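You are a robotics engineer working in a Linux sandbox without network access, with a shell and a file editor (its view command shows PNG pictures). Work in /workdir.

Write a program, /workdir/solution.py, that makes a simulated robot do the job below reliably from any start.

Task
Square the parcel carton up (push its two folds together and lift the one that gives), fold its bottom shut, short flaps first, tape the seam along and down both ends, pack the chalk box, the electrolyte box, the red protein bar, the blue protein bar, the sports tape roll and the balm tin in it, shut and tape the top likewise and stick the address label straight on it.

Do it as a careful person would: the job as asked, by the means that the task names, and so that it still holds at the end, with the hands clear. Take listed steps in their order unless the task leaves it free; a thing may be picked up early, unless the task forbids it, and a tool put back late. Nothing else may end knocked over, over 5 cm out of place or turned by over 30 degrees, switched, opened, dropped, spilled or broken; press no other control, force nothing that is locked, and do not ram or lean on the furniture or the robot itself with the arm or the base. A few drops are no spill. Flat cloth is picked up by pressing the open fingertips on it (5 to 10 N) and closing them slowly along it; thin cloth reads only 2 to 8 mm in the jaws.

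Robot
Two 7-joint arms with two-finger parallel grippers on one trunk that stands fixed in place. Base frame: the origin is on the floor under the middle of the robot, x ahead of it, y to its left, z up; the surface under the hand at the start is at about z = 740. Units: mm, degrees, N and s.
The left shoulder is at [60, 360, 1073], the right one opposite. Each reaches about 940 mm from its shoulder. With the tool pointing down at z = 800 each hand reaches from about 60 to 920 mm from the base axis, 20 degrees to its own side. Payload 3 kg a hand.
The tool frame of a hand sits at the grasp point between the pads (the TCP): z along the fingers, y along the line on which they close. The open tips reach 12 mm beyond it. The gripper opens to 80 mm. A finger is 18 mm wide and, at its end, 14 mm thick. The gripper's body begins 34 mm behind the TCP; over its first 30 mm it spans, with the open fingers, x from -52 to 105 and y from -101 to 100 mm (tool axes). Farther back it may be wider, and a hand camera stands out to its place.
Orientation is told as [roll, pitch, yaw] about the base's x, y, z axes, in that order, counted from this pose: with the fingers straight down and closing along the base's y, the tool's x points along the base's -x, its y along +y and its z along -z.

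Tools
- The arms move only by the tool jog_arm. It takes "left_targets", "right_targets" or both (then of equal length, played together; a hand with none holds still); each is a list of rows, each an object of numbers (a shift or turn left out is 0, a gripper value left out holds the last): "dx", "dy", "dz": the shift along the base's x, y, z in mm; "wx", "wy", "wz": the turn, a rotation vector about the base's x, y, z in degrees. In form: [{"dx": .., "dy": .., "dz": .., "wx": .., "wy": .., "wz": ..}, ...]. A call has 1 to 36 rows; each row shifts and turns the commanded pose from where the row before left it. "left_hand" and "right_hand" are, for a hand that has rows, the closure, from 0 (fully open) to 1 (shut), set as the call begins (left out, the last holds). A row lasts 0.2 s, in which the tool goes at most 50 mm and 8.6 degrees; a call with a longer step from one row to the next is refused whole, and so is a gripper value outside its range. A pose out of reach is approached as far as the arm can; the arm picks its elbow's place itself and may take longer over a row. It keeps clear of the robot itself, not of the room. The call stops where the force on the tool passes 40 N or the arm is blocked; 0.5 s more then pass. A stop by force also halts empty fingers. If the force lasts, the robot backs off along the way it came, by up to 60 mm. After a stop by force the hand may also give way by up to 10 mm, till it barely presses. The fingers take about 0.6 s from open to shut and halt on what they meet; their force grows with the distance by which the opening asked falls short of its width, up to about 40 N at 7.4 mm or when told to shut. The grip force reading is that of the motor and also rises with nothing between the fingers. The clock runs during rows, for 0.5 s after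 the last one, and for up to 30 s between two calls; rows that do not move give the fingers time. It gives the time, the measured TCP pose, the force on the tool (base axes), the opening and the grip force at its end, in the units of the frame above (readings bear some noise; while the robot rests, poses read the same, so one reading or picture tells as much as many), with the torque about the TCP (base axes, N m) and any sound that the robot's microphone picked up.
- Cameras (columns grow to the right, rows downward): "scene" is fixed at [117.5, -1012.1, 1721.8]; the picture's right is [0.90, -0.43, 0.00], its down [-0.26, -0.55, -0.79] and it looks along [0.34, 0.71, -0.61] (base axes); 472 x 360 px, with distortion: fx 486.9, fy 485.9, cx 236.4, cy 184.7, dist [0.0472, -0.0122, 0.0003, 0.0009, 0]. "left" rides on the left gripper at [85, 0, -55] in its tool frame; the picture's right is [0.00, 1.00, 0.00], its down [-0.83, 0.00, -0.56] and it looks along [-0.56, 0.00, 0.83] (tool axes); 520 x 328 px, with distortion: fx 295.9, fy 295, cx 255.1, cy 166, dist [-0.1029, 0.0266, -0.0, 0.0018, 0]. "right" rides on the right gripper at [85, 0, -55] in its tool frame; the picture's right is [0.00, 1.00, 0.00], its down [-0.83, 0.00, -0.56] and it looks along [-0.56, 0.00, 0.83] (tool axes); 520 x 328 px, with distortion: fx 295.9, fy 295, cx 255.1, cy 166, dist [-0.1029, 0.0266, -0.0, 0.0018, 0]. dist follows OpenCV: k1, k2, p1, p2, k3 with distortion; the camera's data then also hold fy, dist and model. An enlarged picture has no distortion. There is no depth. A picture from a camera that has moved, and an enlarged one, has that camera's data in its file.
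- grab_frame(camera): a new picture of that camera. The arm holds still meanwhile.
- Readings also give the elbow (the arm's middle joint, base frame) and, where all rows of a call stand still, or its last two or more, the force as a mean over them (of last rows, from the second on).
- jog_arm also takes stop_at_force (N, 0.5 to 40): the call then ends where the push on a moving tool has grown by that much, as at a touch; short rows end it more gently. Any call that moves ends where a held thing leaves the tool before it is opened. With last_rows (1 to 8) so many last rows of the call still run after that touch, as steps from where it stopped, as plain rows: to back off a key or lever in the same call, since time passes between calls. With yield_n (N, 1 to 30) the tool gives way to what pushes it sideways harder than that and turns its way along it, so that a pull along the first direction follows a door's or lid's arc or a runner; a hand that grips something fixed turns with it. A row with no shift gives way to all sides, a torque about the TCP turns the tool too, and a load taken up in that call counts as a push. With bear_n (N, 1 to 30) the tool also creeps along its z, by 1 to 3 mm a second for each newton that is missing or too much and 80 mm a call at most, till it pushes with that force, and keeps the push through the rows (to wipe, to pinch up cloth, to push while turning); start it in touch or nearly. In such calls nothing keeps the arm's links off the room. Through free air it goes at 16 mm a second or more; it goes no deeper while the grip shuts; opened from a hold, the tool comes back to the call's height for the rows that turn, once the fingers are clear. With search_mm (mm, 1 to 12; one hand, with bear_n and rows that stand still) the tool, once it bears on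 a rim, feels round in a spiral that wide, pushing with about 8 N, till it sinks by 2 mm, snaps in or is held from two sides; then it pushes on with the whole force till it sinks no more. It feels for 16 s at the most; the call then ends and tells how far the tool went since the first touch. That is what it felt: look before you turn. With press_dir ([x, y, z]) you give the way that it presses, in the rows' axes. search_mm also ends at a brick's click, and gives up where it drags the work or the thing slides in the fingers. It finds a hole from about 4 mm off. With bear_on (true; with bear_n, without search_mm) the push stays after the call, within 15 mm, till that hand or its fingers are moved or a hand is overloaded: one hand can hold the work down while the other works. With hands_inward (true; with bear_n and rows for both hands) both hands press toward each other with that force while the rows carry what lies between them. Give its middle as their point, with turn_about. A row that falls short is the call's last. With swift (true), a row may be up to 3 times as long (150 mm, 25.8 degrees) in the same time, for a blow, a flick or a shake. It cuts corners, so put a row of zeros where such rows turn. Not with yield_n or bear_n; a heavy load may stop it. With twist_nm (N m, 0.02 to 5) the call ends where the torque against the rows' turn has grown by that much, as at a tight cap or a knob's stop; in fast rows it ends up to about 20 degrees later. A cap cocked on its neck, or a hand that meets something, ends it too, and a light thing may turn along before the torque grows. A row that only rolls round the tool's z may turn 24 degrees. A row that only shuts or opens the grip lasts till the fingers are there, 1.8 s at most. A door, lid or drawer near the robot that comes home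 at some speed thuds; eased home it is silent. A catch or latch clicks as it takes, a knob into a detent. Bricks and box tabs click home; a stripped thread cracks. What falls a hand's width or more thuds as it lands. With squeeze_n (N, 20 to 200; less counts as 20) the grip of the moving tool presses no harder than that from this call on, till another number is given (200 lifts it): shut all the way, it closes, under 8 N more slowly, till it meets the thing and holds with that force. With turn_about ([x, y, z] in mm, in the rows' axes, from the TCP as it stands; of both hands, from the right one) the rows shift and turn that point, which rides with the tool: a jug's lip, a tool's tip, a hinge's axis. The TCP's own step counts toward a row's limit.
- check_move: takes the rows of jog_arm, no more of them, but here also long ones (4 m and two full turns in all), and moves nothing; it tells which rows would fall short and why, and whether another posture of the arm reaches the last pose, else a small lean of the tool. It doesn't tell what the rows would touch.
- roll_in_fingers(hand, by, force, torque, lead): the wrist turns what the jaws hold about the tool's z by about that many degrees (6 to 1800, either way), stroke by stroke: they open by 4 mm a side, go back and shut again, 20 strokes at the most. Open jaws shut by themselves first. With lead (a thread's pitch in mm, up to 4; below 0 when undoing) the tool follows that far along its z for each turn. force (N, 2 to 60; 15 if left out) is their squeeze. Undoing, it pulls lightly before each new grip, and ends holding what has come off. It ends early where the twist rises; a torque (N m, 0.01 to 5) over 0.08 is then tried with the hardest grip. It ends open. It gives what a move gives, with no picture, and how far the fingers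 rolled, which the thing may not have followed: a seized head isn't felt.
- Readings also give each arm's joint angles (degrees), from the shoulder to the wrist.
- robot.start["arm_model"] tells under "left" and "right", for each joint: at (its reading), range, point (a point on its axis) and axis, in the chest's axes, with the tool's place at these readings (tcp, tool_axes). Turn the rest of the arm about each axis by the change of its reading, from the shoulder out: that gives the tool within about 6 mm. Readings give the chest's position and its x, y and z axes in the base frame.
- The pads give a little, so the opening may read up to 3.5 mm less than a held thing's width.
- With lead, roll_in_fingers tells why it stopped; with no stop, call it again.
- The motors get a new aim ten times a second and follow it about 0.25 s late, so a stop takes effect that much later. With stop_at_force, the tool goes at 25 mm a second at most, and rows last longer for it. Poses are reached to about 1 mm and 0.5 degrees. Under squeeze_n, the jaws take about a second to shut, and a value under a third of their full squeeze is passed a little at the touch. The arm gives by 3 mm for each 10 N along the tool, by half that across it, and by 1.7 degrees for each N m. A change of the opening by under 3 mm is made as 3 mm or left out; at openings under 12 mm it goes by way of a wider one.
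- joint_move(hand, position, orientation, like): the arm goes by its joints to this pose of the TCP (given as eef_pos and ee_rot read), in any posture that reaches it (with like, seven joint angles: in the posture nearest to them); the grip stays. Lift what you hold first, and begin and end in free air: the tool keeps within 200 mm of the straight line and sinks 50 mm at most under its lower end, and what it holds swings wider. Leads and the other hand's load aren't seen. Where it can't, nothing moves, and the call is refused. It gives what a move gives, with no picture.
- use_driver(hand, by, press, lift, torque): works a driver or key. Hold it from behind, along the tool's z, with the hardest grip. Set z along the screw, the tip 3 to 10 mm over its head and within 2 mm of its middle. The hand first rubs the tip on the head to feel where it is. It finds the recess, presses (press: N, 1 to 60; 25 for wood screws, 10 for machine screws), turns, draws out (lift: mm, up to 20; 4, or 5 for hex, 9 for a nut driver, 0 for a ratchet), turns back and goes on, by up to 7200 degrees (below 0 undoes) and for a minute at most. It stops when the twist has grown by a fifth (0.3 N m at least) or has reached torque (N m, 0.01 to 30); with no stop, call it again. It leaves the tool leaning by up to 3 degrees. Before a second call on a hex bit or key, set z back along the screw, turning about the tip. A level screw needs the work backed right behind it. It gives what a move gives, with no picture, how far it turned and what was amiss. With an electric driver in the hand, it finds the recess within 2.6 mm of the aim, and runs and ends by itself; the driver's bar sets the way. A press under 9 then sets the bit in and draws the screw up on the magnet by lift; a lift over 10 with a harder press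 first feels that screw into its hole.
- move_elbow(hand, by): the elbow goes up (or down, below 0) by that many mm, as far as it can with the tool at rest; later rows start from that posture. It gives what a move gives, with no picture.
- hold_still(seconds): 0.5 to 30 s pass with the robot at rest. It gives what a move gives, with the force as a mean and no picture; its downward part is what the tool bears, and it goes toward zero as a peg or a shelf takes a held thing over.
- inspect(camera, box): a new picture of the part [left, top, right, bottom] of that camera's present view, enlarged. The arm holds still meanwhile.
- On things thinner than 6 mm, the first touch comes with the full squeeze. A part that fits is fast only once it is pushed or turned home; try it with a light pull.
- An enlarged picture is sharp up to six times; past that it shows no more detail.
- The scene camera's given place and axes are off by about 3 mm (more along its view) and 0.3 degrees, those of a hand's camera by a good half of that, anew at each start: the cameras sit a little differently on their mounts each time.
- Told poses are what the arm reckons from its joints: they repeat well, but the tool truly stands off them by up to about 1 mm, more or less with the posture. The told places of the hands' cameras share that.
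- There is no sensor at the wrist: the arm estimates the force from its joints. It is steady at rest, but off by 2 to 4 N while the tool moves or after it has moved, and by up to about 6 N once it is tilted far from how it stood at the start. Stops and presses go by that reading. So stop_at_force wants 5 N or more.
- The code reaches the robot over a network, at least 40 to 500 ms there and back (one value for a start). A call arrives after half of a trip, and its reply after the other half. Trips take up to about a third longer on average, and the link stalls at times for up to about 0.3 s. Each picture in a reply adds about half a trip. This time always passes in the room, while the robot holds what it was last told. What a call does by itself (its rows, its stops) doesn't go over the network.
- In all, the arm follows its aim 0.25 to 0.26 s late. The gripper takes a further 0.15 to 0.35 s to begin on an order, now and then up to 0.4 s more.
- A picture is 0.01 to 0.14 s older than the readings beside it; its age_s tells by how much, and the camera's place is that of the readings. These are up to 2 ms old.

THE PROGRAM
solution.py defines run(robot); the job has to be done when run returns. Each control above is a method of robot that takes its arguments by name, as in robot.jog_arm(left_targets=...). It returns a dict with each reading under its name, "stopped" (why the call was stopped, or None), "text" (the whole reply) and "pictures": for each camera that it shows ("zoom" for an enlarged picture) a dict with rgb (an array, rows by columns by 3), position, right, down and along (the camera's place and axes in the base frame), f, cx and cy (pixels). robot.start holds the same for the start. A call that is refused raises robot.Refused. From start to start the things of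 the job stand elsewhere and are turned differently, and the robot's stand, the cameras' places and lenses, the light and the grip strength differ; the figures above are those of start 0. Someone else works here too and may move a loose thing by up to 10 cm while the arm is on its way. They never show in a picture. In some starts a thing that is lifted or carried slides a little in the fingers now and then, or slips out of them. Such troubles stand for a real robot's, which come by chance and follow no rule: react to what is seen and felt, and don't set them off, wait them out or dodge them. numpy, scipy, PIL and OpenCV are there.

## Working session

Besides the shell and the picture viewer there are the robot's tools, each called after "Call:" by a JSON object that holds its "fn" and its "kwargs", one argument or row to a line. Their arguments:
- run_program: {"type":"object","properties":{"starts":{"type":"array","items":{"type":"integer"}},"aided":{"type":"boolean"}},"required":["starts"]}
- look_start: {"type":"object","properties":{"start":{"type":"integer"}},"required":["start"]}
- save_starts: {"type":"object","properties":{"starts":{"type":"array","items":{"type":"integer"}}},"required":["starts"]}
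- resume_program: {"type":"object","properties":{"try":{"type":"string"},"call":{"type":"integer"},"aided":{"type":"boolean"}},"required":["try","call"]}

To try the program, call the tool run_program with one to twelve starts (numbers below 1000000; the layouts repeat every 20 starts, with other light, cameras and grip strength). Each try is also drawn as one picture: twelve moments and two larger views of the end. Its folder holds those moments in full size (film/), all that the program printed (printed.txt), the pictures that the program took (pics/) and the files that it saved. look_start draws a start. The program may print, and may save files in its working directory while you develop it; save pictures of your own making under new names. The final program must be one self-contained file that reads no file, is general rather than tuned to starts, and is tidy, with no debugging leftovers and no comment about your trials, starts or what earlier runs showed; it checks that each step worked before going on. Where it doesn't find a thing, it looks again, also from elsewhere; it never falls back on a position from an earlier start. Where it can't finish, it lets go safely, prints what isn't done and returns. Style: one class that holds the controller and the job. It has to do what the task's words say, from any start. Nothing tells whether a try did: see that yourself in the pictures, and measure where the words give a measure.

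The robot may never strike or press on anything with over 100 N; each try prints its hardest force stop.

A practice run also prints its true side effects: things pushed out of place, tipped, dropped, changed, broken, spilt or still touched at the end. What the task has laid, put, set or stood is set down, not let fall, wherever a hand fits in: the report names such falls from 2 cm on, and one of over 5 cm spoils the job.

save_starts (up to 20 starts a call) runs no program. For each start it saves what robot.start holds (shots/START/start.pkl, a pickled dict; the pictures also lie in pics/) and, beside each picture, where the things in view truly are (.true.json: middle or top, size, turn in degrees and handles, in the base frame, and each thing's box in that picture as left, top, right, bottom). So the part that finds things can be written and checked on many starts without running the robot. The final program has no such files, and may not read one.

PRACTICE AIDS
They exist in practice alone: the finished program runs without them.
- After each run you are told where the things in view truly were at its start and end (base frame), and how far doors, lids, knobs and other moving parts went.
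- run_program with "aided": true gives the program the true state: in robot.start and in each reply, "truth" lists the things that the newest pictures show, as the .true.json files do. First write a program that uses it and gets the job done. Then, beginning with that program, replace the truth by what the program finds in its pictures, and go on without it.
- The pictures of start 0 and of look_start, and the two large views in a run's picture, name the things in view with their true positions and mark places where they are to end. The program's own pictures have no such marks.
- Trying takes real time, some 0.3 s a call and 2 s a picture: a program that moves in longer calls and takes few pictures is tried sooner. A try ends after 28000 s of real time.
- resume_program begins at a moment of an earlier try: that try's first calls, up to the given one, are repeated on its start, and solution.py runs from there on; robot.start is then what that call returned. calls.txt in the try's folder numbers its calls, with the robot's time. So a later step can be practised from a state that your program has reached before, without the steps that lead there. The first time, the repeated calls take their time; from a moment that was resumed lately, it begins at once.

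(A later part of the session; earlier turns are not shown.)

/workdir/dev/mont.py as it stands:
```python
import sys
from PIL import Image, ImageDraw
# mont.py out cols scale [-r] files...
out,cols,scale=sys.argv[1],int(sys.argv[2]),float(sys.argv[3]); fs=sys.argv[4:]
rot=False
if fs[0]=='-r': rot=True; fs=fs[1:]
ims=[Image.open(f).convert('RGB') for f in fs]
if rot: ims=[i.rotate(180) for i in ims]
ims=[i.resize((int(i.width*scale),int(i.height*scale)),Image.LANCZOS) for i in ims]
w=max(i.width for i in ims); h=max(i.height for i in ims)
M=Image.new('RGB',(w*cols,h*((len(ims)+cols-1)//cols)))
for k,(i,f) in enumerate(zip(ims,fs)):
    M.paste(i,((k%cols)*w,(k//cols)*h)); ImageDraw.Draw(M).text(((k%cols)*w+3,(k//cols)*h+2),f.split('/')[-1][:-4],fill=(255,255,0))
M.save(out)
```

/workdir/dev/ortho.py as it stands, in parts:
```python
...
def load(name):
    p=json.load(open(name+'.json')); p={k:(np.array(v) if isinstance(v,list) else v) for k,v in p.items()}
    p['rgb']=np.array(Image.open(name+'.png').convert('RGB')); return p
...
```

Call:
{"fn": "run_program", "kwargs": {
  "starts": [169,167,166,149,5,2,10,18,25,30],
  "aided": true
}}

```text
start 169: the program ran to its end; ended at 1276 s after 716 calls; force stops 0; side effects: none; picture: runs/094_start169/film.png
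truly, at the start (base frame, mm): parcel carton middle [438.0, 115.0, 742.0], turned -90.0 degrees; chalk box middle [640.0, 169.0, 757.0], turned 108.0 degrees; parcel carton inside top [393.0, 115.0, 828.0], turned -90.0 degrees; electrolyte box middle [589.0, 455.0, 753.0], turned 145.0 degrees; red protein bar middle [308.0, 375.0, 749.0], turned 122.0 degrees; blue protein bar middle [417.0, 302.0, 749.0], turned -99.0 degrees; sports tape roll middle [390.0, 461.0, 752.0], turned 96.0 degrees; balm tin middle [529.0, 316.0, 751.0], turned -11.0 degrees; address label middle [513.0, -415.0, 815.0], turned -90.0 degrees; parcel carton back top flap middle [532.0, -55.0, 752.0], turned to 0.0 degrees (shut 90.0, open 0.0); parcel carton front top flap middle [532.0, 115.0, 742.0], turned to 0.0 degrees (shut 90.0, open 0.0); parcel carton left top flap middle [528.0, 150.0, 749.0], turned to 0.0 degrees (shut 90.0, open 0.0); parcel carton back wall middle [438.0, -55.0, 752.0], turned to 178.0 degrees (shut 90.0, open 0.0); parcel carton left wall middle [438.0, 150.0, 749.0], turned to 2.0 degrees (shut 90.0, open 0.0); parcel carton right wall middle [438.0, -90.0, 745.0], turned to 2.0 degrees (shut 90.0, open 0.0); leaflet middle [807.0, 25.0, 873.0], turned -90.0 degrees
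truly, at the end (base frame, mm): parcel carton middle [571.0, 28.0, 792.0], turned -62.0 degrees; address label middle [457.0, -35.0, 845.0], turned 27.0 degrees
truly, parts that move: parcel carton back top flap turns from 90 (shut) to 0 (open) degrees: 0 at the start, -2.9 to 90.3 on the way, 90.2 at the end; parcel carton front top flap turns from 90 (shut) to 0 (open) degrees: 0 at the start, -1.7 to 90.3 on the way, 90.2 at the end; parcel carton left top flap turns from 90 (shut) to 0 (open) degrees: 0 at the start, 0 to 120.5 on the way, 89.9 at the end; parcel carton back wall turns from 90 (shut) to 0 (open) degrees: 178 at the start, 46.8 to 178 on the way, 90.1 at the end; parcel carton left wall turns from 90 (shut) to 0 (open) degrees: 2 at the start, 2 to 133.2 on the way, 89.9 at the end; parcel carton right wall turns from 90 (shut) to 0 (open) degrees: 2 at the start, 2 to 133.2 on the way, 89.9 at the end; parcel carton right top flap turns from 90 (shut) to 0 (open) degrees: -0 at the start, -0 to 120.2 on the way, 89.9 at the end; parcel carton right bottom flap turns from 90 (shut) to 0 (open) degrees: -0 at the start, -0.6 to 120 on the way, 89.7 at the end
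The parcel is packed, taped and labelled.

start 167: the program ran to its end; ended at 1437 s after 789 calls; force stops 2, the hardest at 80 N; side effects: none; picture: runs/094_start167/film.png
truly, at the start (base frame, mm): parcel carton middle [456.0, 113.0, 742.0], turned -87.0 degrees; chalk box middle [623.0, 224.0, 757.0], turned 122.0 degrees; parcel carton inside top [411.0, 110.0, 828.0], turned -87.0 degrees; electrolyte box middle [390.0, 329.0, 753.0], turned 46.0 degrees; red protein bar middle [302.0, 433.0, 749.0], turned 143.0 degrees; blue protein bar middle [395.0, 511.0, 749.0], turned -84.0 degrees; sports tape roll middle [633.0, 379.0, 752.0], turned -94.0 degrees; balm tin middle [520.0, 412.0, 751.0], turned -19.0 degrees; address label middle [458.0, -406.0, 815.0], turned -94.0 degrees; parcel carton back bottom flap middle [371.0, -62.0, 752.0], turned to 0.0 degrees (shut 90.0, open 0.0); parcel carton front bottom flap middle [362.0, 107.0, 742.0], turned to 0.0 degrees (shut 90.0, open 0.0); parcel carton back wall middle [465.0, -57.0, 752.0], turned to 178.0 degrees (shut 90.0, open 0.0); parcel carton left bottom flap middle [364.0, 143.0, 749.0], turned to 0.0 degrees (shut 90.0, open 0.0); parcel carton left wall middle [454.0, 148.0, 749.0], turned to 2.0 degrees (shut 90.0, open 0.0); parcel carton right bottom flap middle [377.0, -97.0, 745.0], turned to -0.0 degrees (shut 90.0, open 0.0); parcel carton back top flap middle [558.0, -52.0, 752.0], turned to 0.0 degrees (shut 90.0, open 0.0)
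truly, at the end (base frame, mm): parcel carton middle [488.0, 51.0, 792.0], turned -4.0 degrees; address label middle [458.0, -406.0, 815.0], turned -94.0 degrees
truly, parts that move: parcel carton back bottom flap turns from 90 (shut) to 0 (open) degrees: 0 at the start, -2.4 to 90.3 on the way, 90 at the end; parcel carton front bottom flap turns from 90 (shut) to 0 (open) degrees: 0 at the start, -3 to 90.3 on the way, 90 at the end; parcel carton back wall turns from 90 (shut) to 0 (open) degrees: 178 at the start, 47.6 to 178 on the way, 90.2 at the end; parcel carton left bottom flap turns from 90 (shut) to 0 (open) degrees: 0 at the start, 0 to 120.4 on the way, 89.7 at the end; parcel carton left wall turns from 90 (shut) to 0 (open) degrees: 2 at the start, 2 to 132.4 on the way, 89.8 at the end; parcel carton right bottom flap turns from 90 (shut) to 0 (open) degrees: -0 at the start, -0 to 120.2 on the way, 89.7 at the end; parcel carton back top flap turns from 90 (shut) to 0 (open) degrees: 0 at the start, -3.5 to 90.3 on the way, 90.3 at the end; parcel carton right wall turns from 90 (shut) to 0 (open) degrees: 2 at the start, 2 to 132.4 on the way, 89.8 at the end
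Trouble in trying to tape the top: stopped in row 4 (right hand): the force on the tool passed its limit at 71 N (the readings are from after the stop); the commanded pose is now the measured one
Trouble in trying to tape the top: the strip is not whole
Trouble in trying to tape the top: stopped (right hand): the force on the tool passed its limit at 80 N (the readings are from after the stop); the commanded pose is now the measured one
Trouble in trying to tape the top: right hand out of reach, approached as far as the arm can: row 3 (row 3: joint 4, 5 at its end (1 is at the shoulder); short by 6.0 mm and 1.0 degrees)
Not done: tape the top, take the label, stick the label on, put the tape gun back.

start 166: the program ran to its end; ended at 1177 s after 666 calls; force stops 0; side effects: none; picture: runs/094_start166/film.png
truly, at the start (base frame, mm): parcel carton middle [438.0, 65.0, 742.0], turned -90.0 degrees; chalk box middle [661.0, 186.0, 757.0], turned 110.0 degrees; parcel carton inside top [393.0, 65.0, 828.0], turned -90.0 degrees; electrolyte box middle [588.0, 417.0, 753.0], turned 66.0 degrees; red protein bar middle [304.0, 367.0, 749.0], turned 71.0 degrees; blue protein bar middle [439.0, 227.0, 749.0], turned 19.0 degrees; sports tape roll middle [598.0, 275.0, 752.0], turned 23.0 degrees; balm tin middle [440.0, 392.0, 751.0], turned -114.0 degrees; address label middle [513.0, -465.0, 815.0], turned -90.0 degrees; parcel carton back top flap middle [532.0, -105.0, 752.0], turned to 0.0 degrees (shut 90.0, open 0.0); parcel carton back wall middle [438.0, -105.0, 752.0], turned to 178.0 degrees (shut 90.0, open 0.0); leaflet middle [807.0, -25.0, 873.0], turned -90.0 degrees; parcel carton front top flap middle [532.0, 65.0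, 742.0], turned to 0.0 degrees (shut 90.0, open 0.0); red tape gun middle [437.0, -306.0, 769.0], turned 2.0 degrees; parcel carton left top flap middle [528.0, 100.0, 749.0], turned to 0.0 degrees (shut 90.0, open 0.0); parcel carton back bottom flap middle [344.0, -105.0, 752.0], turned to 0.0 degrees (shut 90.0, open 0.0)
truly, at the end (base frame, mm): parcel carton middle [559.0, -12.0, 792.0], turned -63.0 degrees; address label middle [447.0, -74.0, 845.0], turned 28.0 degrees
truly, parts that move: parcel carton back top flap turns from 90 (shut) to 0 (open) degrees: 0 at the start, -2.2 to 90.3 on the way, 90.2 at the end; parcel carton back wall turns from 90 (shut) to 0 (open) degrees: 178 at the start, 47.4 to 178 on the way, 90.1 at the end; parcel carton front top flap turns from 90 (shut) to 0 (open) degrees: 0 at the start, -1.7 to 90.3 on the way, 90.2 at the end; parcel carton left top flap turns from 90 (shut) to 0 (open) degrees: 0 at the start, 0 to 120 on the way, 89.9 at the end; parcel carton back bottom flap turns from 90 (shut) to 0 (open) degrees: 0 at the start, -2.3 to 90.3 on the way, 90 at the end; parcel carton right top flap turns from 90 (shut) to 0 (open) degrees: -0 at the start, -0 to 119.9 on the way, 89.9 at the end; parcel carton right wall turns from 90 (shut) to 0 (open) degrees: 2 at the start, 2 to 132.6 on the way, 89.9 at the end; parcel carton right bottom flap turns from 90 (shut) to 0 (open) degrees: -0 at the start, -0.4 to 120 on the way, 89.7 at the end
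The parcel is packed, taped and labelled.

start 149: the program ran to its end; ended at 1349 s after 718 calls; force stops 0; side effects: none; picture: runs/094_start149/film.png
truly, at the start (base frame, mm): parcel carton middle [438.0, 115.0, 742.0], turned -90.0 degrees; chalk box middle [640.0, 169.0, 757.0], turned 108.0 degrees; parcel carton inside top [393.0, 115.0, 828.0], turned -90.0 degrees; electrolyte box middle [589.0, 455.0, 753.0], turned 145.0 degrees; red protein bar middle [308.0, 375.0, 749.0], turned 122.0 degrees; blue protein bar middle [417.0, 302.0, 749.0], turned -99.0 degrees; sports tape roll middle [390.0, 461.0, 752.0], turned 96.0 degrees; balm tin middle [529.0, 316.0, 751.0], turned -11.0 degrees; address label middle [513.0, -415.0, 815.0], turned -90.0 degrees; parcel carton back wall middle [438.0, -55.0, 752.0], turned to 178.0 degrees (shut 90.0, open 0.0); parcel carton back top flap middle [532.0, -55.0, 752.0], turned to 0.0 degrees (shut 90.0, open 0.0); parcel carton front top flap middle [532.0, 115.0, 742.0], turned to 0.0 degrees (shut 90.0, open 0.0); parcel carton left top flap middle [528.0, 150.0, 749.0], turned to 0.0 degrees (shut 90.0, open 0.0); parcel carton left wall middle [438.0, 150.0, 749.0], turned to 2.0 degrees (shut 90.0, open 0.0); parcel carton back bottom flap middle [344.0, -55.0, 752.0], turned to 0.0 degrees (shut 90.0, open 0.0); parcel carton front bottom flap middle [344.0, 115.0, 742.0], turned to 0.0 degrees (shut 90.0, open 0.0)
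truly, at the end (base frame, mm): parcel carton middle [578.0, 20.0, 792.0], turned -62.0 degrees; address label middle [465.0, -43.0, 845.0], turned 28.0 degrees
truly, parts that move: parcel carton back wall turns from 90 (shut) to 0 (open) degrees: 178 at the start, 46.8 to 178 on the way, 90.1 at the end; parcel carton back top flap turns from 90 (shut) to 0 (open) degrees: 0 at the start, -3.5 to 90.3 on the way, 90.2 at the end; parcel carton front top flap turns from 90 (shut) to 0 (open) degrees: 0 at the start, -1.7 to 90.3 on the way, 90.2 at the end; parcel carton left top flap turns from 90 (shut) to 0 (open) degrees: 0 at the start, 0 to 120.1 on the way, 89.9 at the end; parcel carton left wall turns from 90 (shut) to 0 (open) degrees: 2 at the start, 2 to 133.2 on the way, 89.9 at the end; parcel carton back bottom flap turns from 90 (shut) to 0 (open) degrees: 0 at the start, -2.8 to 90.3 on the way, 90 at the end; parcel carton front bottom flap turns from 90 (shut) to 0 (open) degrees: 0 at the start, -2.9 to 90.3 on the way, 90 at the end; parcel carton right top flap turns from 90 (shut) to 0 (open) degrees: -0 at the start, -0 to 120.3 on the way, 89.9 at the end
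The parcel is packed, taped and labelled.

start 5: the program ran to its end; ended at 640 s after 413 calls; force stops 0; side effects: salts box was dropped, not set down; electrolyte box was let fall 8 cm into its place; picture: runs/094_start5/film.png
truly, at the start (base frame, mm): parcel carton middle [620.0, 30.0, 742.0], turned -96.0 degrees; chalk box middle [808.0, 212.0, 757.0], turned 80.0 degrees; parcel carton inside top [575.0, 35.0, 828.0], turned -96.0 degrees; electrolyte box middle [538.0, 422.0, 753.0], turned -69.0 degrees; red protein bar middle [535.0, 228.0, 749.0], turned 115.0 degrees; blue protein bar middle [708.0, 267.0, 749.0], turned -101.0 degrees; sports tape roll middle [645.0, 424.0, 752.0], turned -83.0 degrees; balm tin middle [727.0, 390.0, 751.0], turned 159.0 degrees; address label middle [633.0, -514.0, 815.0], turned -107.0 degrees; parcel carton back wall middle [602.0, -139.0, 752.0], turned to 178.0 degrees (shut 90.0, open 0.0); parcel carton back bottom flap middle [508.0, -129.0, 752.0], turned to 0.0 degrees (shut 90.0, open 0.0); parcel carton right wall middle [598.0, -174.0, 745.0], turned to 2.0 degrees (shut 90.0, open 0.0); parcel carton right bottom flap middle [508.0, -164.0, 745.0], turned to -0.0 degrees (shut 90.0, open 0.0); parcel carton left bottom flap middle [534.0, 74.0, 749.0], turned to 0.0 degrees (shut 90.0, open 0.0); parcel carton back top flap middle [695.0, -149.0, 752.0], turned to 0.0 degrees (shut 90.0, open 0.0); parcel carton right top flap middle [687.0, -184.0, 745.0], turned to -0.0 degrees (shut 90.0, open 0.0)
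truly, at the end (base frame, mm): 
truly, parts that move: parcel carton back wall turns from 90 (shut) to 0 (open) degrees: 178 at the start, 178 to 178 on the way, 178 at the end; parcel carton back bottom flap turns from 90 (shut) to 0 (open) degrees: 0 at the start, 0 to 0 on the way, 0 at the end; parcel carton right wall turns from 90 (shut) to 0 (open) degrees: 2 at the start, 2 to 2 on the way, 2 at the end; parcel carton right bottom flap turns from 90 (shut) to 0 (open) degrees: -0 at the start, -0 to -0 on the way, -0 at the end; parcel carton left bottom flap turns from 90 (shut) to 0 (open) degrees: 0 at the start, 0 to 0.3 on the way, 0.3 at the end; parcel carton back top flap turns from 90 (shut) to 0 (open) degrees: 0 at the start, 0 to 0 on the way, 0 at the end; parcel carton right top flap turns from 90 (shut) to 0 (open) degrees: -0 at the start, -0 to -0 on the way, -0 at the end; parcel carton left wall turns from 90 (shut) to 0 (open) degrees: 2 at the start, 2 to 2 on the way, 2 at the end
Trouble in trying to redo: the tape gun is not to be found
Trouble in trying to redo: the tape gun is not to be found
Trouble in trying to redo: the tape gun is not to be found
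Trouble in trying to redo: the tape gun is not to be found
Not done: redo, drop, redo.

start 2: the program ran to its end; ended at 707 s after 467 calls; force stops 1, the hardest at 40 N; side effects: finger tape was dropped, not set down; red protein bar was let fall 5 cm into its place; sports tape roll was let fall 7 cm into its place; picture: runs/094_start2/film.png
truly, at the start (base frame, mm): parcel carton middle [638.0, 65.0, 742.0], turned -90.0 degrees; chalk box middle [781.0, 230.0, 757.0], turned -137.0 degrees; parcel carton inside top [593.0, 65.0, 828.0], turned -90.0 degrees; electrolyte box middle [664.0, 394.0, 753.0], turned -116.0 degrees; red protein bar middle [500.0, 233.0, 749.0], turned -135.0 degrees; blue protein bar middle [462.0, 345.0, 749.0], turned 85.0 degrees; sports tape roll middle [777.0, 352.0, 752.0], turned -139.0 degrees; balm tin middle [608.0, 276.0, 751.0], turned 174.0 degrees; address label middle [713.0, -465.0, 815.0], turned -90.0 degrees; red tape gun middle [637.0, -306.0, 769.0], turned 2.0 degrees; parcel carton back wall middle [638.0, -105.0, 752.0], turned to 178.0 degrees (shut 90.0, open 0.0); parcel carton back top flap middle [732.0, -105.0, 752.0], turned to 0.0 degrees (shut 90.0, open 0.0); parcel carton back bottom flap middle [544.0, -105.0, 752.0], turned to 0.0 degrees (shut 90.0, open 0.0); label feeder middle [739.0, -465.0, 777.0], turned -90.0 degrees; parcel carton front top flap middle [732.0, 65.0, 742.0], turned to 0.0 degrees (shut 90.0, open 0.0); parcel carton front bottom flap middle [544.0, 65.0, 742.0], turned to 0.0 degrees (shut 90.0, open 0.0)
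truly, at the end (base frame, mm): chalk box middle [782.0, 230.0, 757.0], turned -139.0 degrees; parcel carton inside top [597.0, 69.0, 833.0], turned -91.0 degrees; electrolyte box middle [720.0, 479.0, 753.0], turned -115.0 degrees; red protein bar middle [516.0, 235.0, 749.0], turned -179.0 degrees; blue protein bar middle [462.0, 345.0, 749.0], turned 85.0 degrees; sports tape roll middle [754.0, 369.0, 752.0], turned -122.0 degrees; balm tin middle [608.0, 276.0, 751.0], turned 174.0 degrees; address label middle [713.0, -465.0, 815.0], turned -90.0 degrees
truly, parts that move: parcel carton back wall turns from 90 (shut) to 0 (open) degrees: 178 at the start, 178 to 178 on the way, 178 at the end; parcel carton back top flap turns from 90 (shut) to 0 (open) degrees: 0 at the start, 0 to 0 on the way, 0 at the end; parcel carton back bottom flap turns from 90 (shut) to 0 (open) degrees: 0 at the start, 0 to 0.4 on the way, 0.4 at the end; parcel carton front top flap turns from 90 (shut) to 0 (open) degrees: 0 at the start, 0 to 0.2 on the way, 0.2 at the end; parcel carton front bottom flap turns from 90 (shut) to 0 (open) degrees: 0 at the start, 0 to 0 on the way, 0 at the end; parcel carton left bottom flap turns from 90 (shut) to 0 (open) degrees: 0 at the start, 0 to 0.1 on the way, 0.1 at the end; parcel carton left wall turns from 90 (shut) to 0 (open) degrees: 2 at the start, 2 to 2 on the way, 2 at the end; parcel carton left top flap turns from 90 (shut) to 0 (open) degrees: 0 at the start, 0 to 0.2 on the way, 0.2 at the end
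Trouble in trying to edge: stopped in row 3 (left hand): the force on the tool passed its limit at 40 N (the readings are from after the stop); the commanded pose is now the measured one
Trouble in trying to redo: the tape gun is not to be found
Trouble in trying to redo: the tape gun is not to be found
Trouble in trying to redo: the tape gun is not to be found
Trouble in trying to redo: the tape gun is not to be found
Not done: redo, drop, redo.

start 10: the program ran to its end; ended at 308 s after 203 calls; force stops 0; side effects: nut bar on the floor; nut bar was dropped, not set down; picture: runs/094_start10/film.png
truly, at the start (base frame, mm): parcel carton middle [588.0, 15.0, 742.0], turned -90.0 degrees; chalk box middle [784.0, 39.0, 757.0], turned 159.0 degrees; parcel carton inside top [543.0, 15.0, 828.0], turned -90.0 degrees; electrolyte box middle [683.0, 218.0, 753.0], turned -129.0 degrees; red protein bar middle [449.0, 349.0, 749.0], turned 103.0 degrees; blue protein bar middle [548.0, 220.0, 749.0], turned -94.0 degrees; sports tape roll middle [573.0, 413.0, 752.0], turned -169.0 degrees; balm tin middle [742.0, 323.0, 751.0], turned -67.0 degrees; address label middle [663.0, -515.0, 815.0], turned -90.0 degrees; parcel carton back wall middle [588.0, -155.0, 752.0], turned to 178.0 degrees (shut 90.0, open 0.0); parcel carton right wall middle [588.0, -190.0, 745.0], turned to 2.0 degrees (shut 90.0, open 0.0); parcel carton back bottom flap middle [494.0, -155.0, 752.0], turned to 0.0 degrees (shut 90.0, open 0.0); parcel carton right bottom flap middle [498.0, -190.0, 745.0], turned to -0.0 degrees (shut 90.0, open 0.0); parcel carton back top flap middle [682.0, -155.0, 752.0], turned to 0.0 degrees (shut 90.0, open 0.0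); parcel carton front bottom flap middle [494.0, 15.0, 742.0], turned to 0.0 degrees (shut 90.0, open 0.0); red tape gun middle [587.0, -356.0, 769.0], turned 2.0 degrees
truly, at the end (base frame, mm): 
truly, parts that move: parcel carton back wall turns from 90 (shut) to 0 (open) degrees: 178 at the start, 178 to 178 on the way, 178 at the end; parcel carton right wall turns from 90 (shut) to 0 (open) degrees: 2 at the start, 2 to 2 on the way, 2 at the end; parcel carton back bottom flap turns from 90 (shut) to 0 (open) degrees: 0 at the start, 0 to 0 on the way, 0 at the end; parcel carton right bottom flap turns from 90 (shut) to 0 (open) degrees: -0 at the start, -0 to -0 on the way, -0 at the end; parcel carton back top flap turns from 90 (shut) to 0 (open) degrees: 0 at the start, 0 to 0 on the way, 0 at the end; parcel carton front bottom flap turns from 90 (shut) to 0 (open) degrees: 0 at the start, 0 to 0 on the way, 0 at the end; parcel carton left bottom flap turns from 90 (shut) to 0 (open) degrees: 0 at the start, 0 to 0 on the way, 0 at the end; parcel carton left wall turns from 90 (shut) to 0 (open) degrees: 2 at the start, 2 to 2 on the way, 2 at the end
Trouble in trying to repick: the red protein bar is not to be found
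Trouble in trying to repick: the red protein bar is not to be found
Trouble in trying to repick: the red protein bar is not to be found
Trouble in trying to repick: the red protein bar is not to be found
Not done: repick, edge, repick, edge, repick, drop, redo, drop, redo, drop, redo.

start 18: the program ran to its end; ended at 703 s after 408 calls; force stops 0; side effects: nut bar was dropped, not set down; red protein bar was let fall 6 cm into its place; sports tape roll was let fall 5 cm into its place; picture: runs/094_start18/film.png
truly, at the start (base frame, mm): parcel carton middle [532.0, 140.0, 742.0], turned -83.0 degrees; chalk box middle [754.0, 200.0, 757.0], turned 104.0 degrees; parcel carton inside top [487.0, 135.0, 828.0], turned -83.0 degrees; electrolyte box middle [747.0, 308.0, 753.0], turned 172.0 degrees; red protein bar middle [758.0, 43.0, 749.0], turned 81.0 degrees; blue protein bar middle [461.0, 391.0, 749.0], turned 127.0 degrees; sports tape roll middle [568.0, 330.0, 752.0], turned -148.0 degrees; balm tin middle [664.0, 421.0, 751.0], turned -153.0 degrees; address label middle [691.0, -513.0, 815.0], turned -108.0 degrees; parcel carton back bottom flap middle [458.0, -40.0, 752.0], turned to 0.0 degrees (shut 90.0, open 0.0); parcel carton right bottom flap middle [466.0, -74.0, 745.0], turned to -0.0 degrees (shut 90.0, open 0.0); parcel carton back wall middle [551.0, -29.0, 752.0], turned to 178.0 degrees (shut 90.0, open 0.0); parcel carton left bottom flap middle [438.0, 164.0, 749.0], turned to 0.0 degrees (shut 90.0, open 0.0); parcel carton back top flap middle [644.0, -18.0, 752.0], turned to 0.0 degrees (shut 90.0, open 0.0); parcel carton left wall middle [528.0, 175.0, 749.0], turned to 2.0 degrees (shut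 90.0, open 0.0); parcel carton front bottom flap middle [439.0, 129.0, 742.0], turned to 0.0 degrees (shut 90.0, open 0.0)
truly, at the end (base frame, mm): 
truly, parts that move: parcel carton back bottom flap turns from 90 (shut) to 0 (open) degrees: 0 at the start, 0 to 0 on the way, 0 at the end; parcel carton right bottom flap turns from 90 (shut) to 0 (open) degrees: -0 at the start, -0 to -0 on the way, -0 at the end; parcel carton back wall turns from 90 (shut) to 0 (open) degrees: 178 at the start, 178 to 178 on the way, 178 at the end; parcel carton left bottom flap turns from 90 (shut) to 0 (open) degrees: 0 at the start, 0 to 0 on the way, 0 at the end; parcel carton back top flap turns from 90 (shut) to 0 (open) degrees: 0 at the start, 0 to 0 on the way, 0 at the end; parcel carton left wall turns from 90 (shut) to 0 (open) degrees: 2 at the start, 2 to 2 on the way, 2 at the end; parcel carton front bottom flap turns from 90 (shut) to 0 (open) degrees: 0 at the start, 0 to 0 on the way, 0 at the end; parcel carton right top flap turns from 90 (shut) to 0 (open) degrees: -0 at the start, -0 to -0 on the way, -0 at the end
Trouble in trying to redo: stopped in row 4 (right hand): the force on the tool changed by as much as was asked; the commanded pose now lies on the row's line, as far along as the tool got
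The parcel is packed, taped and labelled.

start 25: the program ran to its end; ended at 780 s after 432 calls; force stops 0; side effects: none; picture: runs/094_start25/film.png
truly, at the start (base frame, mm): parcel carton middle [620.0, 30.0, 742.0], turned -96.0 degrees; chalk box middle [808.0, 213.0, 757.0], turned 80.0 degrees; parcel carton inside top [575.0, 35.0, 828.0], turned -96.0 degrees; electrolyte box middle [537.0, 422.0, 753.0], turned -69.0 degrees; red protein bar middle [535.0, 228.0, 749.0], turned 115.0 degrees; blue protein bar middle [708.0, 267.0, 749.0], turned -101.0 degrees; sports tape roll middle [645.0, 424.0, 752.0], turned -83.0 degrees; balm tin middle [726.0, 390.0, 751.0], turned 159.0 degrees; address label middle [633.0, -514.0, 815.0], turned -107.0 degrees; parcel carton back bottom flap middle [508.0, -129.0, 752.0], turned to 0.0 degrees (shut 90.0, open 0.0); parcel carton front bottom flap middle [526.0, 40.0, 742.0], turned to 0.0 degrees (shut 90.0, open 0.0); parcel carton left bottom flap middle [534.0, 74.0, 749.0], turned to 0.0 degrees (shut 90.0, open 0.0); parcel carton back wall middle [602.0, -139.0, 752.0], turned to 178.0 degrees (shut 90.0, open 0.0); parcel carton left wall middle [623.0, 65.0, 749.0], turned to 2.0 degrees (shut 90.0, open 0.0); parcel carton back top flap middle [695.0, -149.0, 752.0], turned to 0.0 degrees (shut 90.0, open 0.0); parcel carton front top flap middle [713.0, 20.0, 742.0], turned to 0.0 degrees (shut 90.0, open 0.0)
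truly, at the end (base frame, mm): chalk box middle [808.0, 213.0, 757.0], turned 80.0 degrees; parcel carton inside top [543.0, 65.0, 841.0], turned -89.0 degrees; electrolyte box middle [508.0, 407.0, 753.0], turned -84.0 degrees; red protein bar middle [518.0, 214.0, 749.0], turned 129.0 degrees; blue protein bar middle [708.0, 267.0, 749.0], turned -101.0 degrees; sports tape roll middle [656.0, 454.0, 752.0], turned -46.0 degrees; balm tin middle [726.0, 390.0, 751.0], turned 159.0 degrees; address label middle [633.0, -514.0, 815.0], turned -107.0 degrees
truly, parts that move: parcel carton back bottom flap turns from 90 (shut) to 0 (open) degrees: 0 at the start, 0 to 0.2 on the way, 0.1 at the end; parcel carton front bottom flap turns from 90 (shut) to 0 (open) degrees: 0 at the start, -0.2 to 0 on the way, -0.1 at the end; parcel carton left bottom flap turns from 90 (shut) to 0 (open) degrees: 0 at the start, 0 to 0.2 on the way, 0.1 at the end; parcel carton back wall turns from 90 (shut) to 0 (open) degrees: 178 at the start, 178 to 178 on the way, 178 at the end; parcel carton left wall turns from 90 (shut) to 0 (open) degrees: 2 at the start, 2 to 2 on the way, 2 at the end; parcel carton back top flap turns from 90 (shut) to 0 (open) degrees: 0 at the start, -0.9 to 0.3 on the way, 0.3 at the end; parcel carton front top flap turns from 90 (shut) to 0 (open) degrees: 0 at the start, -0.3 to 0 on the way, -0.3 at the end; parcel carton left top flap turns from 90 (shut) to 0 (open) degrees: 0 at the start, 0 to 0.5 on the way, 0.5 at the end
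Trouble in trying to repick: stopped in row 4 (left hand): the held thing left the tool; the commanded pose is now the measured one
Trouble in trying to redo: the tape gun is not to be found
Trouble in trying to redo: the tape gun is not to be found
Trouble in trying to redo: the tape gun is not to be found
Trouble in trying to redo: the tape gun is not to be found
Not done: redo, drop, redo.

start 30: the program ran to its end; ended at 862 s after 552 calls; force stops 1, the hardest at 40 N; side effects: salts box was dropped, not set down; nut bar was dropped, not set down; electrolyte box was let fall 8 cm into its place; red protein bar was let fall 6 cm into its place; picture: runs/094_start30/film.png
truly, at the start (base frame, mm): parcel carton middle [588.0, 15.0, 742.0], turned -90.0 degrees; chalk box middle [784.0, 39.0, 757.0], turned 159.0 degrees; parcel carton inside top [543.0, 15.0, 828.0], turned -90.0 degrees; electrolyte box middle [683.0, 218.0, 753.0], turned -129.0 degrees; red protein bar middle [449.0, 349.0, 749.0], turned 103.0 degrees; blue protein bar middle [548.0, 220.0, 749.0], turned -94.0 degrees; sports tape roll middle [573.0, 413.0, 752.0], turned -169.0 degrees; balm tin middle [742.0, 323.0, 751.0], turned -67.0 degrees; address label middle [663.0, -515.0, 815.0], turned -90.0 degrees; parcel carton back wall middle [588.0, -155.0, 752.0], turned to 178.0 degrees (shut 90.0, open 0.0); parcel carton right wall middle [588.0, -190.0, 745.0], turned to 2.0 degrees (shut 90.0, open 0.0); parcel carton back bottom flap middle [494.0, -155.0, 752.0], turned to 0.0 degrees (shut 90.0, open 0.0); parcel carton right bottom flap middle [498.0, -190.0, 745.0], turned to -0.0 degrees (shut 90.0, open 0.0); parcel carton back top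 flap middle [682.0, -155.0, 752.0], turned to 0.0 degrees (shut 90.0, open 0.0); red tape gun middle [587.0, -356.0, 769.0], turned 2.0 degrees; parcel carton front bottom flap middle [494.0, 15.0, 742.0], turned to 0.0 degrees (shut 90.0, open 0.0)
truly, at the end (base frame, mm): chalk box middle [784.0, 39.0, 757.0], turned 159.0 degrees; parcel carton inside top [539.0, 33.0, 833.0], turned -88.0 degrees; electrolyte box middle [711.0, 205.0, 753.0], turned -135.0 degrees; red protein bar middle [423.0, 341.0, 749.0], turned 108.0 degrees; blue protein bar middle [548.0, 220.0, 749.0], turned -94.0 degrees; sports tape roll middle [572.0, 417.0, 752.0], turned -161.0 degrees; balm tin middle [742.0, 323.0, 751.0], turned -67.0 degrees; address label middle [663.0, -515.0, 815.0], turned -90.0 degrees
truly, parts that move: parcel carton back wall turns from 90 (shut) to 0 (open) degrees: 178 at the start, 178 to 178 on the way, 178 at the end; parcel carton right wall turns from 90 (shut) to 0 (open) degrees: 2 at the start, 2 to 2 on the way, 2 at the end; parcel carton back bottom flap turns from 90 (shut) to 0 (open) degrees: 0 at the start, 0 to 0.4 on the way, 0.4 at the end; parcel carton right bottom flap turns from 90 (shut) to 0 (open) degrees: -0 at the start, -0 to 0.1 on the way, 0.1 at the end; parcel carton back top flap turns from 90 (shut) to 0 (open) degrees: 0 at the start, 0 to 0.4 on the way, 0.3 at the end; parcel carton front bottom flap turns from 90 (shut) to 0 (open) degrees: 0 at the start, 0 to 0 on the way, -0 at the end; parcel carton left bottom flap turns from 90 (shut) to 0 (open) degrees: 0 at the start, 0 to 0 on the way, 0 at the end; parcel carton left wall turns from 90 (shut) to 0 (open) degrees: 2 at the start, 2 to 2 on the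 way, 2 at the end
Trouble in trying to redo: right hand out of reach, approached as far as the arm can: row 3 (row 3: joint 6 at its end (1 is at the shoulder); short by 9.0 mm and 0.0 degrees)
Trouble in trying to redo: right hand out of reach, approached as far as the arm can: row 3 (row 3: joint 6 at its end (1 is at the shoulder); short by 6.0 mm and 0.0 degrees)
Trouble in trying to redo: the tape gun is not to be found
Trouble in trying to redo: the tape gun is not to be found
Trouble in trying to redo: the tape gun is not to be found
Trouble in trying to redo: the tape gun is not to be found
Not done: redo.
```

```bash
cd /workdir
awk '/== tape the top/{f=1} f' runs/094_start167/log.txt | cut -c1-210 | head -120
```

```text
== tape the top step 15 #561 t1064
157   see SHUT105 q0.99 [493, -42, 117] err 1.1 -1.1 -1.2 
158   see tape gun q0.99 [701, -378, 30] err 1.0 1.7 0.4 
159   see tape gun q0.99 [702, -378, 31] err 1.5 1.7 0.8 
160 lifted #577 t1091  L [-2,0,20] o65.5 m33 R [2,1,-7] o22.0 g38 m23
      plan right room 7 [ 605. -262. 1081.]
161 inhand 0.99 [-13.1   0.   13.1] true [-9. -1. 39.] [-99. -17.  10.] #583 t1101  L [-1,0,20] o65.5 m33 R [1,-1,-4] o22.0 m32
162 wall #585 t1105  L [-2,1,21] o65.5 m33 R [3,-6,-6] o22.4 m12
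163 wall #586 t1107  L [-1,1,20] o65.5 m33 R [4,-5,-5] o23.1 m11
164 wall #587 t1108  L [-1,0,20] o65.5 m33 R [4,-5,-5] o23.8 m10
165 wall #588 t1109  L [-2,0,20] o65.5 m33 R [4,-6,-4] o24.5 m10
166 up #589 t1112  L [-1,1,21] o65.5 m33 R [2,-6,-1] o25.9 m14
167 over #590 t1116  L [-1,0,20] o65.8 m33 R [2,1,-5] o22.0 m20
168 felt 10.5 #593 t1118  L [-1,0,20] o65.8 m33 R [2,1,4] o22.0 m20
169 top #594 t1121  L [-2,0,21] o65.8 m33 R [2,-1,4] o22.0 m19
170 brace #601 t1130  L [-3,2,22] o66.1 m50 R [1,0,-1] o22.0 m18
171 end #602 t1135  L [-1,0,21] o66.1 m50 R [0,-1,2] o22.0 m34
172 corner #604 t1138  L [0,0,21] o66.1 m50 R [-1,5,-4] o22.8 m33
173 down #605 t1141  L [4,-3,20] o66.1 m50 R [-1,10,-2] o25.5 m32
174 cut #606 t1143  L [2,-4,19] o66.8 m49 R [1,8,-2] o22.8 m29
175 away #608 t1149  L [8,-3,18] o67.2 m49 R [-4,5,-6] o25.2 m27
176 pressed #631 t1176 ftf=52 ktf=43 rtf=87 L [0,-1,2] o66.1 m41 R [0,2,-5] o22.0 m20
177 slid #633 t1180 ftf=52 ktf=43 rtf=87 L [0,-1,2] o66.1 m35 R [0,1,-5] o22.0 m20
   refused joint_move it found no way there; nothing moved
   STOPPED #641 jog_arm stopped in row 4 (right hand): the force on the tool passed its limit at 71 N (the readings are from after the stop); the commanded pose is now the me
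TROUBLE seal:1408 put_gun_away:1442 put_back:850 _move2:1901 Trouble('stopped in row 4 (right hand): the force on the tool passed its limit at 71 N (the readings are from after the stop); the commanded pose is 
178 trouble #642 t1190 [518, -54, 792] -4.0 90 ftf=52 ktf=83 L [0,0,2] o66.1 m36 R [-1,-2,-2] o22.0 m17
     left [375, 265, 1232] [15, -47, -4, 138, 10, 81, -59]
     right [445, -232, 862] [-79, 35, 84, 157, -107, 32, -82]
179   see SHUT105 q0.95 [512, -143, 175] err -0.2 -2.9 -1.2 
180 tape 15 8 7 9 2 1 3 2 2 2 1 2 2 2 2 2 2 2 2 | 32 30 22 20 -2 -5 -2 -5 -6 -7 -7 -7 -5 1 9 7 -7 -6 -2 #663 t1220 [518, -54, 792] -4.0 90 ftf=52 ktf=53 L [2,-3,4] o66.1 m18 R [-1,0,-1] o52.1 m70
TROUBLE seal:1410 Trouble('the strip is not whole')
181 trouble #664 t1220 [518, -54, 792] -4.0 90 ftf=52 ktf=53 L [2,-3,4] o66.1 m18 R [-1,0,-1] o52.1 m70
     left [371, 249, 1124] [12, -50, 2, 156, 15, 64, -56]
     right [616, -235, 1124] [11, 5, -4, 104, 16, 77, -114]
182   see HALF105 q0.96 [513, -140, 177, 61, 54] err 1.2 0.0 0.5 
183 reseated #682 t1249 [490, 48, 792] -4.0 90  L [1,-8,14] o65.5 m20 R [0,1,0] o52.1 m37
184   see SHUT105 q0.99 [483, -40, 176] err -0.6 -1.9 -0.4 
185   see tape gun q0.99 [702, -377, 34] err 0.4 1.1 0.9 
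186   see tape gun q0.99 [703, -377, 34] err 0.6 1.2 1.3 
187 lifted #698 t1277  L [1,-5,14] o65.5 m20 R [1,2,-4] o22.0 g38 m27
      plan right room -344 [ 729.  -59. 1081.]
   refused joint_move it found no way there; nothing moved
   STOPPED #700 joint_move stopped (right hand): the force on the tool passed its limit at 80 N (the readings are from after the stop); the commanded pose is now the measured on
TROUBLE seal:1406 tape:1529 swing:787 _tj2:1906 turn_joints:800 _tj2:1906 Trouble('stopped (right hand): the force on the tool passed its limit at 80 N (the readings are from after the stop); the commanded pose
188 trouble #701 t1280  L [-2,-2,8] o65.8 m20 R [-1,-2,-8] o22.0 m21
     left [400, -32, 861] [66, 15, -19, 139, -55, 16, 98]
     right [922, -305, 1118] [27, 44, -34, 78, -18, 6, 98]
189   see HALF105 q0.96 [482, -38, 176, 54, 56]  
190   see SHUT105 q0.99 [484, -37, 176] err 1.8 0.2 -0.2 
191   see tape gun q0.99 [706, -374, 36] err 0.5 1.6 0.8 
192   see tape gun q0.99 [707, -374, 36] err 1.1 1.5 1.3 
193 lifted #742 t1351  L [-2,1,22] o65.5 m35 R [0,1,-4] o22.0 g38 m28
      plan right room -353 [ 729.  -55. 1081.]
194 inhand 0.98 [ 0.3  0.  -2. ] true [-3.  0. 29.] [-96. -17.  28.] #748 t1359  L [-2,1,23] o65.5 m35 R [0,1,-4] o22.0 m21
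195 wall #750 t1364  L [-3,1,23] o65.5 m35 R [7,0,-5] o22.4 m15 rip
196 up #751 t1367  L [-3,1,24] o65.5 m35 R [-1,1,-2] o22.0 m18 rip, rip
197 over #752 t1370  L [-2,1,23] o65.5 m35 R [1,-2,-4] o22.0 m21
198 felt 7.5 #757 t1374  L [-2,1,23] o65.5 m35 R [1,0,3] o22.0 m20
199 top #758 t1376  L [-1,0,22] o65.5 m35 R [2,0,10] o22.0 m26 rip, rip
200 brace #765 t1387  L [-3,1,27] o66.1 m28 R [0,1,10] o22.0 m26
201 end #766 t1394  L [-4,1,28] o66.1 m28 R [2,0,8] o22.0 m0 rip, rip, rip
TROUBLE seal:1406 tape:1558 roll:1523 _move2:1901 Trouble('right hand out of reach, approached as far as the arm can: row 3 (row 3: joint 4, 5 at its end (1 is at the shoulder); short by 6.0 mm and 1.0 degrees)
202 trouble #768 t1395  L [-3,0,27] o66.1 m28 R [-2,-1,3] o22.0 m-0
     left [430, 42, 859] [-29, 26, 66, 146, 54, 9, -115]
     right [245, -21, 1004] [37, -37, 31, 174, 164, 38, -202]
   refused joint_move it found no way there; nothing moved
end t1437 cpu 57
```

```bash
cd /workdir && grep -h -E "inhand" runs/094_*/log.txt | cut -c1-90; python3 - <<'E'
import pickle,numpy as np,glob
for d in sorted(glob.glob('runs/09[0124]_start*')):
    try: S=pickle.load(open(d+'/state1.pkl','rb'))
    except Exception as e: continue
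    print(int(d.split('start')[1])%20, S['extra']['corners'].round().astype(int).tolist(), S['poses'].get('leaflet',np.zeros(3)).round().astype(int).tolist(), end=' | ')
E
python3 dev/mont.py /tmp/m.png 3 1 runs/094_start167/t161_inhand.png runs/094_start167/t194_inhand.png runs/094_start167/t176_pressed.png runs/094_start167/t178_trouble.png runs/094_start167/t188_trouble.png
```

```text
58 inhand 0.98 [ 0.2  0.  -2.1] true [-1.  0. 28.] [-94. -17.  28.] #224 t441 [403, -78, 8
171 inhand 0.98 [ 2.1  0.  -1.1] true [ 1.  0. 29.] [-92. -17.  28.] #608 t1159 [574, 4, 7
55 inhand 0.97 [1.7 0.  1. ] true [-0. -0. 30.] [-94. -17.  30.] #210 t388 [398, -92, 876]
157 inhand 0.97 [ 0.8  0.  -0.1] true [-1.  0. 29.] [-94. -17.  29.] #574 t1021  L [0,-1,1
53 inhand 0.98 [ 0.3  0.  -2.6] true [-2. -1. 28.] [-96. -18.  28.] #206 t406  L [2,0,15] 
161 inhand 0.99 [-13.1   0.   13.1] true [-9. -1. 39.] [-99. -17.  10.] #583 t1101  L [-1,
194 inhand 0.98 [ 0.3  0.  -2. ] true [-3.  0. 29.] [-96. -17.  28.] #748 t1359  L [-2,1,2
58 inhand 0.98 [0.9 0.  0.3] true [ 0.  1. 28.] [-93. -17.  31.] #225 t421 [405, -77, 876]
171 inhand 0.98 [1.7 0.  1.9] true [ 0. -0. 28.] [-93. -17.  32.] #607 t1095  L [-2,2,17] 
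2 [[440, -640], [940, 530]] [1010, -22, 0] | 5 [[440, -640], [940, 530]] [1008, -72, -4] | 7 [[250, -590], [930, 580]] [787, 90, 0] | 8 [[440, -640], [940, 530]] [1001, 10, 2] | 9 [[250, -590], [930, 580]] [811, 16, 0] | 10 [[390, -680], [940, 480]] [961, -73, 0] | 11 [[340, -690], [940, 430]] [906, -74, 4] | 14 [[250, -690], [940, 620]] [915, 97, -3] | 15 [[390, -680], [940, 480]] [978, -102, 0] | 18 [[390, -680], [940, 480]] [936, -73, -1] | 19 [[280, -640], [940, 530]] [838, -108, -2] | 0 [[390, -590], [1040, 580]] [960, 2, 2] | 1 [[340, -680], [1030, 480]] [920, -64, 0] | 3 [[340, -680], [1030, 480]] [876, -141, 6] | 5 [[440, -640], [1040, 530]] [1008, -73, -4] | 6 [[250, -640], [1010, 530]] [812, -37, 0] | 7 [[250, -610], [1020, 580]] [785, 89, 0] | 8 [[440, -640], [1040, 530]] [1002, 11, 2] | 9 [[250, -590], [1000, 580]] [811, 12, 0] | 11 [[340, -690], [1030, 430]] [908, -74, 4] | 13 [[250, -640], [1030, 530]] [810, -35, 0] | 14 [[340, -540], [1030, 630]] [915, 96, -3] | 15 [[390, -690], [1040, 480]] [975, -104, 1] | 10 [[390, -690], [1040, 480]] [960, -76, 0] | 3 [[340, -680], [1030, 480]] [879, -147, 6] | 7 [[250, -610], [1020, 580]] [785, 89, 0] | 9 [[250, -600], [1010, 580]] [812, 12, 0] | 13 [[250, -640], [1030, 530]] [810, -35, 0] | 16 [[280, -640], [1030, 530]] [856, -16, 0] | 19 [[270, -640], [1030, 530]] [842, -106, -2] | 18 [[390, -680], [1040, 480]] [933, -73, -1] | 2 [[440, -640], [1040, 530]] [1010, -24, 0] | 5 [[440, -640], [1040, 530]] [1010, -72, -4] | 8 [[440, -640], [1040, 530]] [1000, 14, 3] | 10 [[390, -690], [1040, 480]] [960, -76, 0] | 9 [[250, -600], [1020, 580]] [812, 11, 0] | 6 [[250, -640], [1030, 560]] [812, -34, 0] | 7 [[250, -590], [1030, 580]] [787, 89, 0] | 9 [[250, -590], [990, 580]] [811, 16, 0] | 18 [[390, -680], [1040, 480]] [933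, -73, 0] | 2 [[440, -640], [1040, 530]] [1011, -25, 0] | 5 [[440, -640], [1040, 530]] [1010, -70, -4] | 10 [[390, -690], [1040, 480]] [959, -77, 0] | 5 [[440, -640], [1040, 530]] [1010, -72, -4] | 
```

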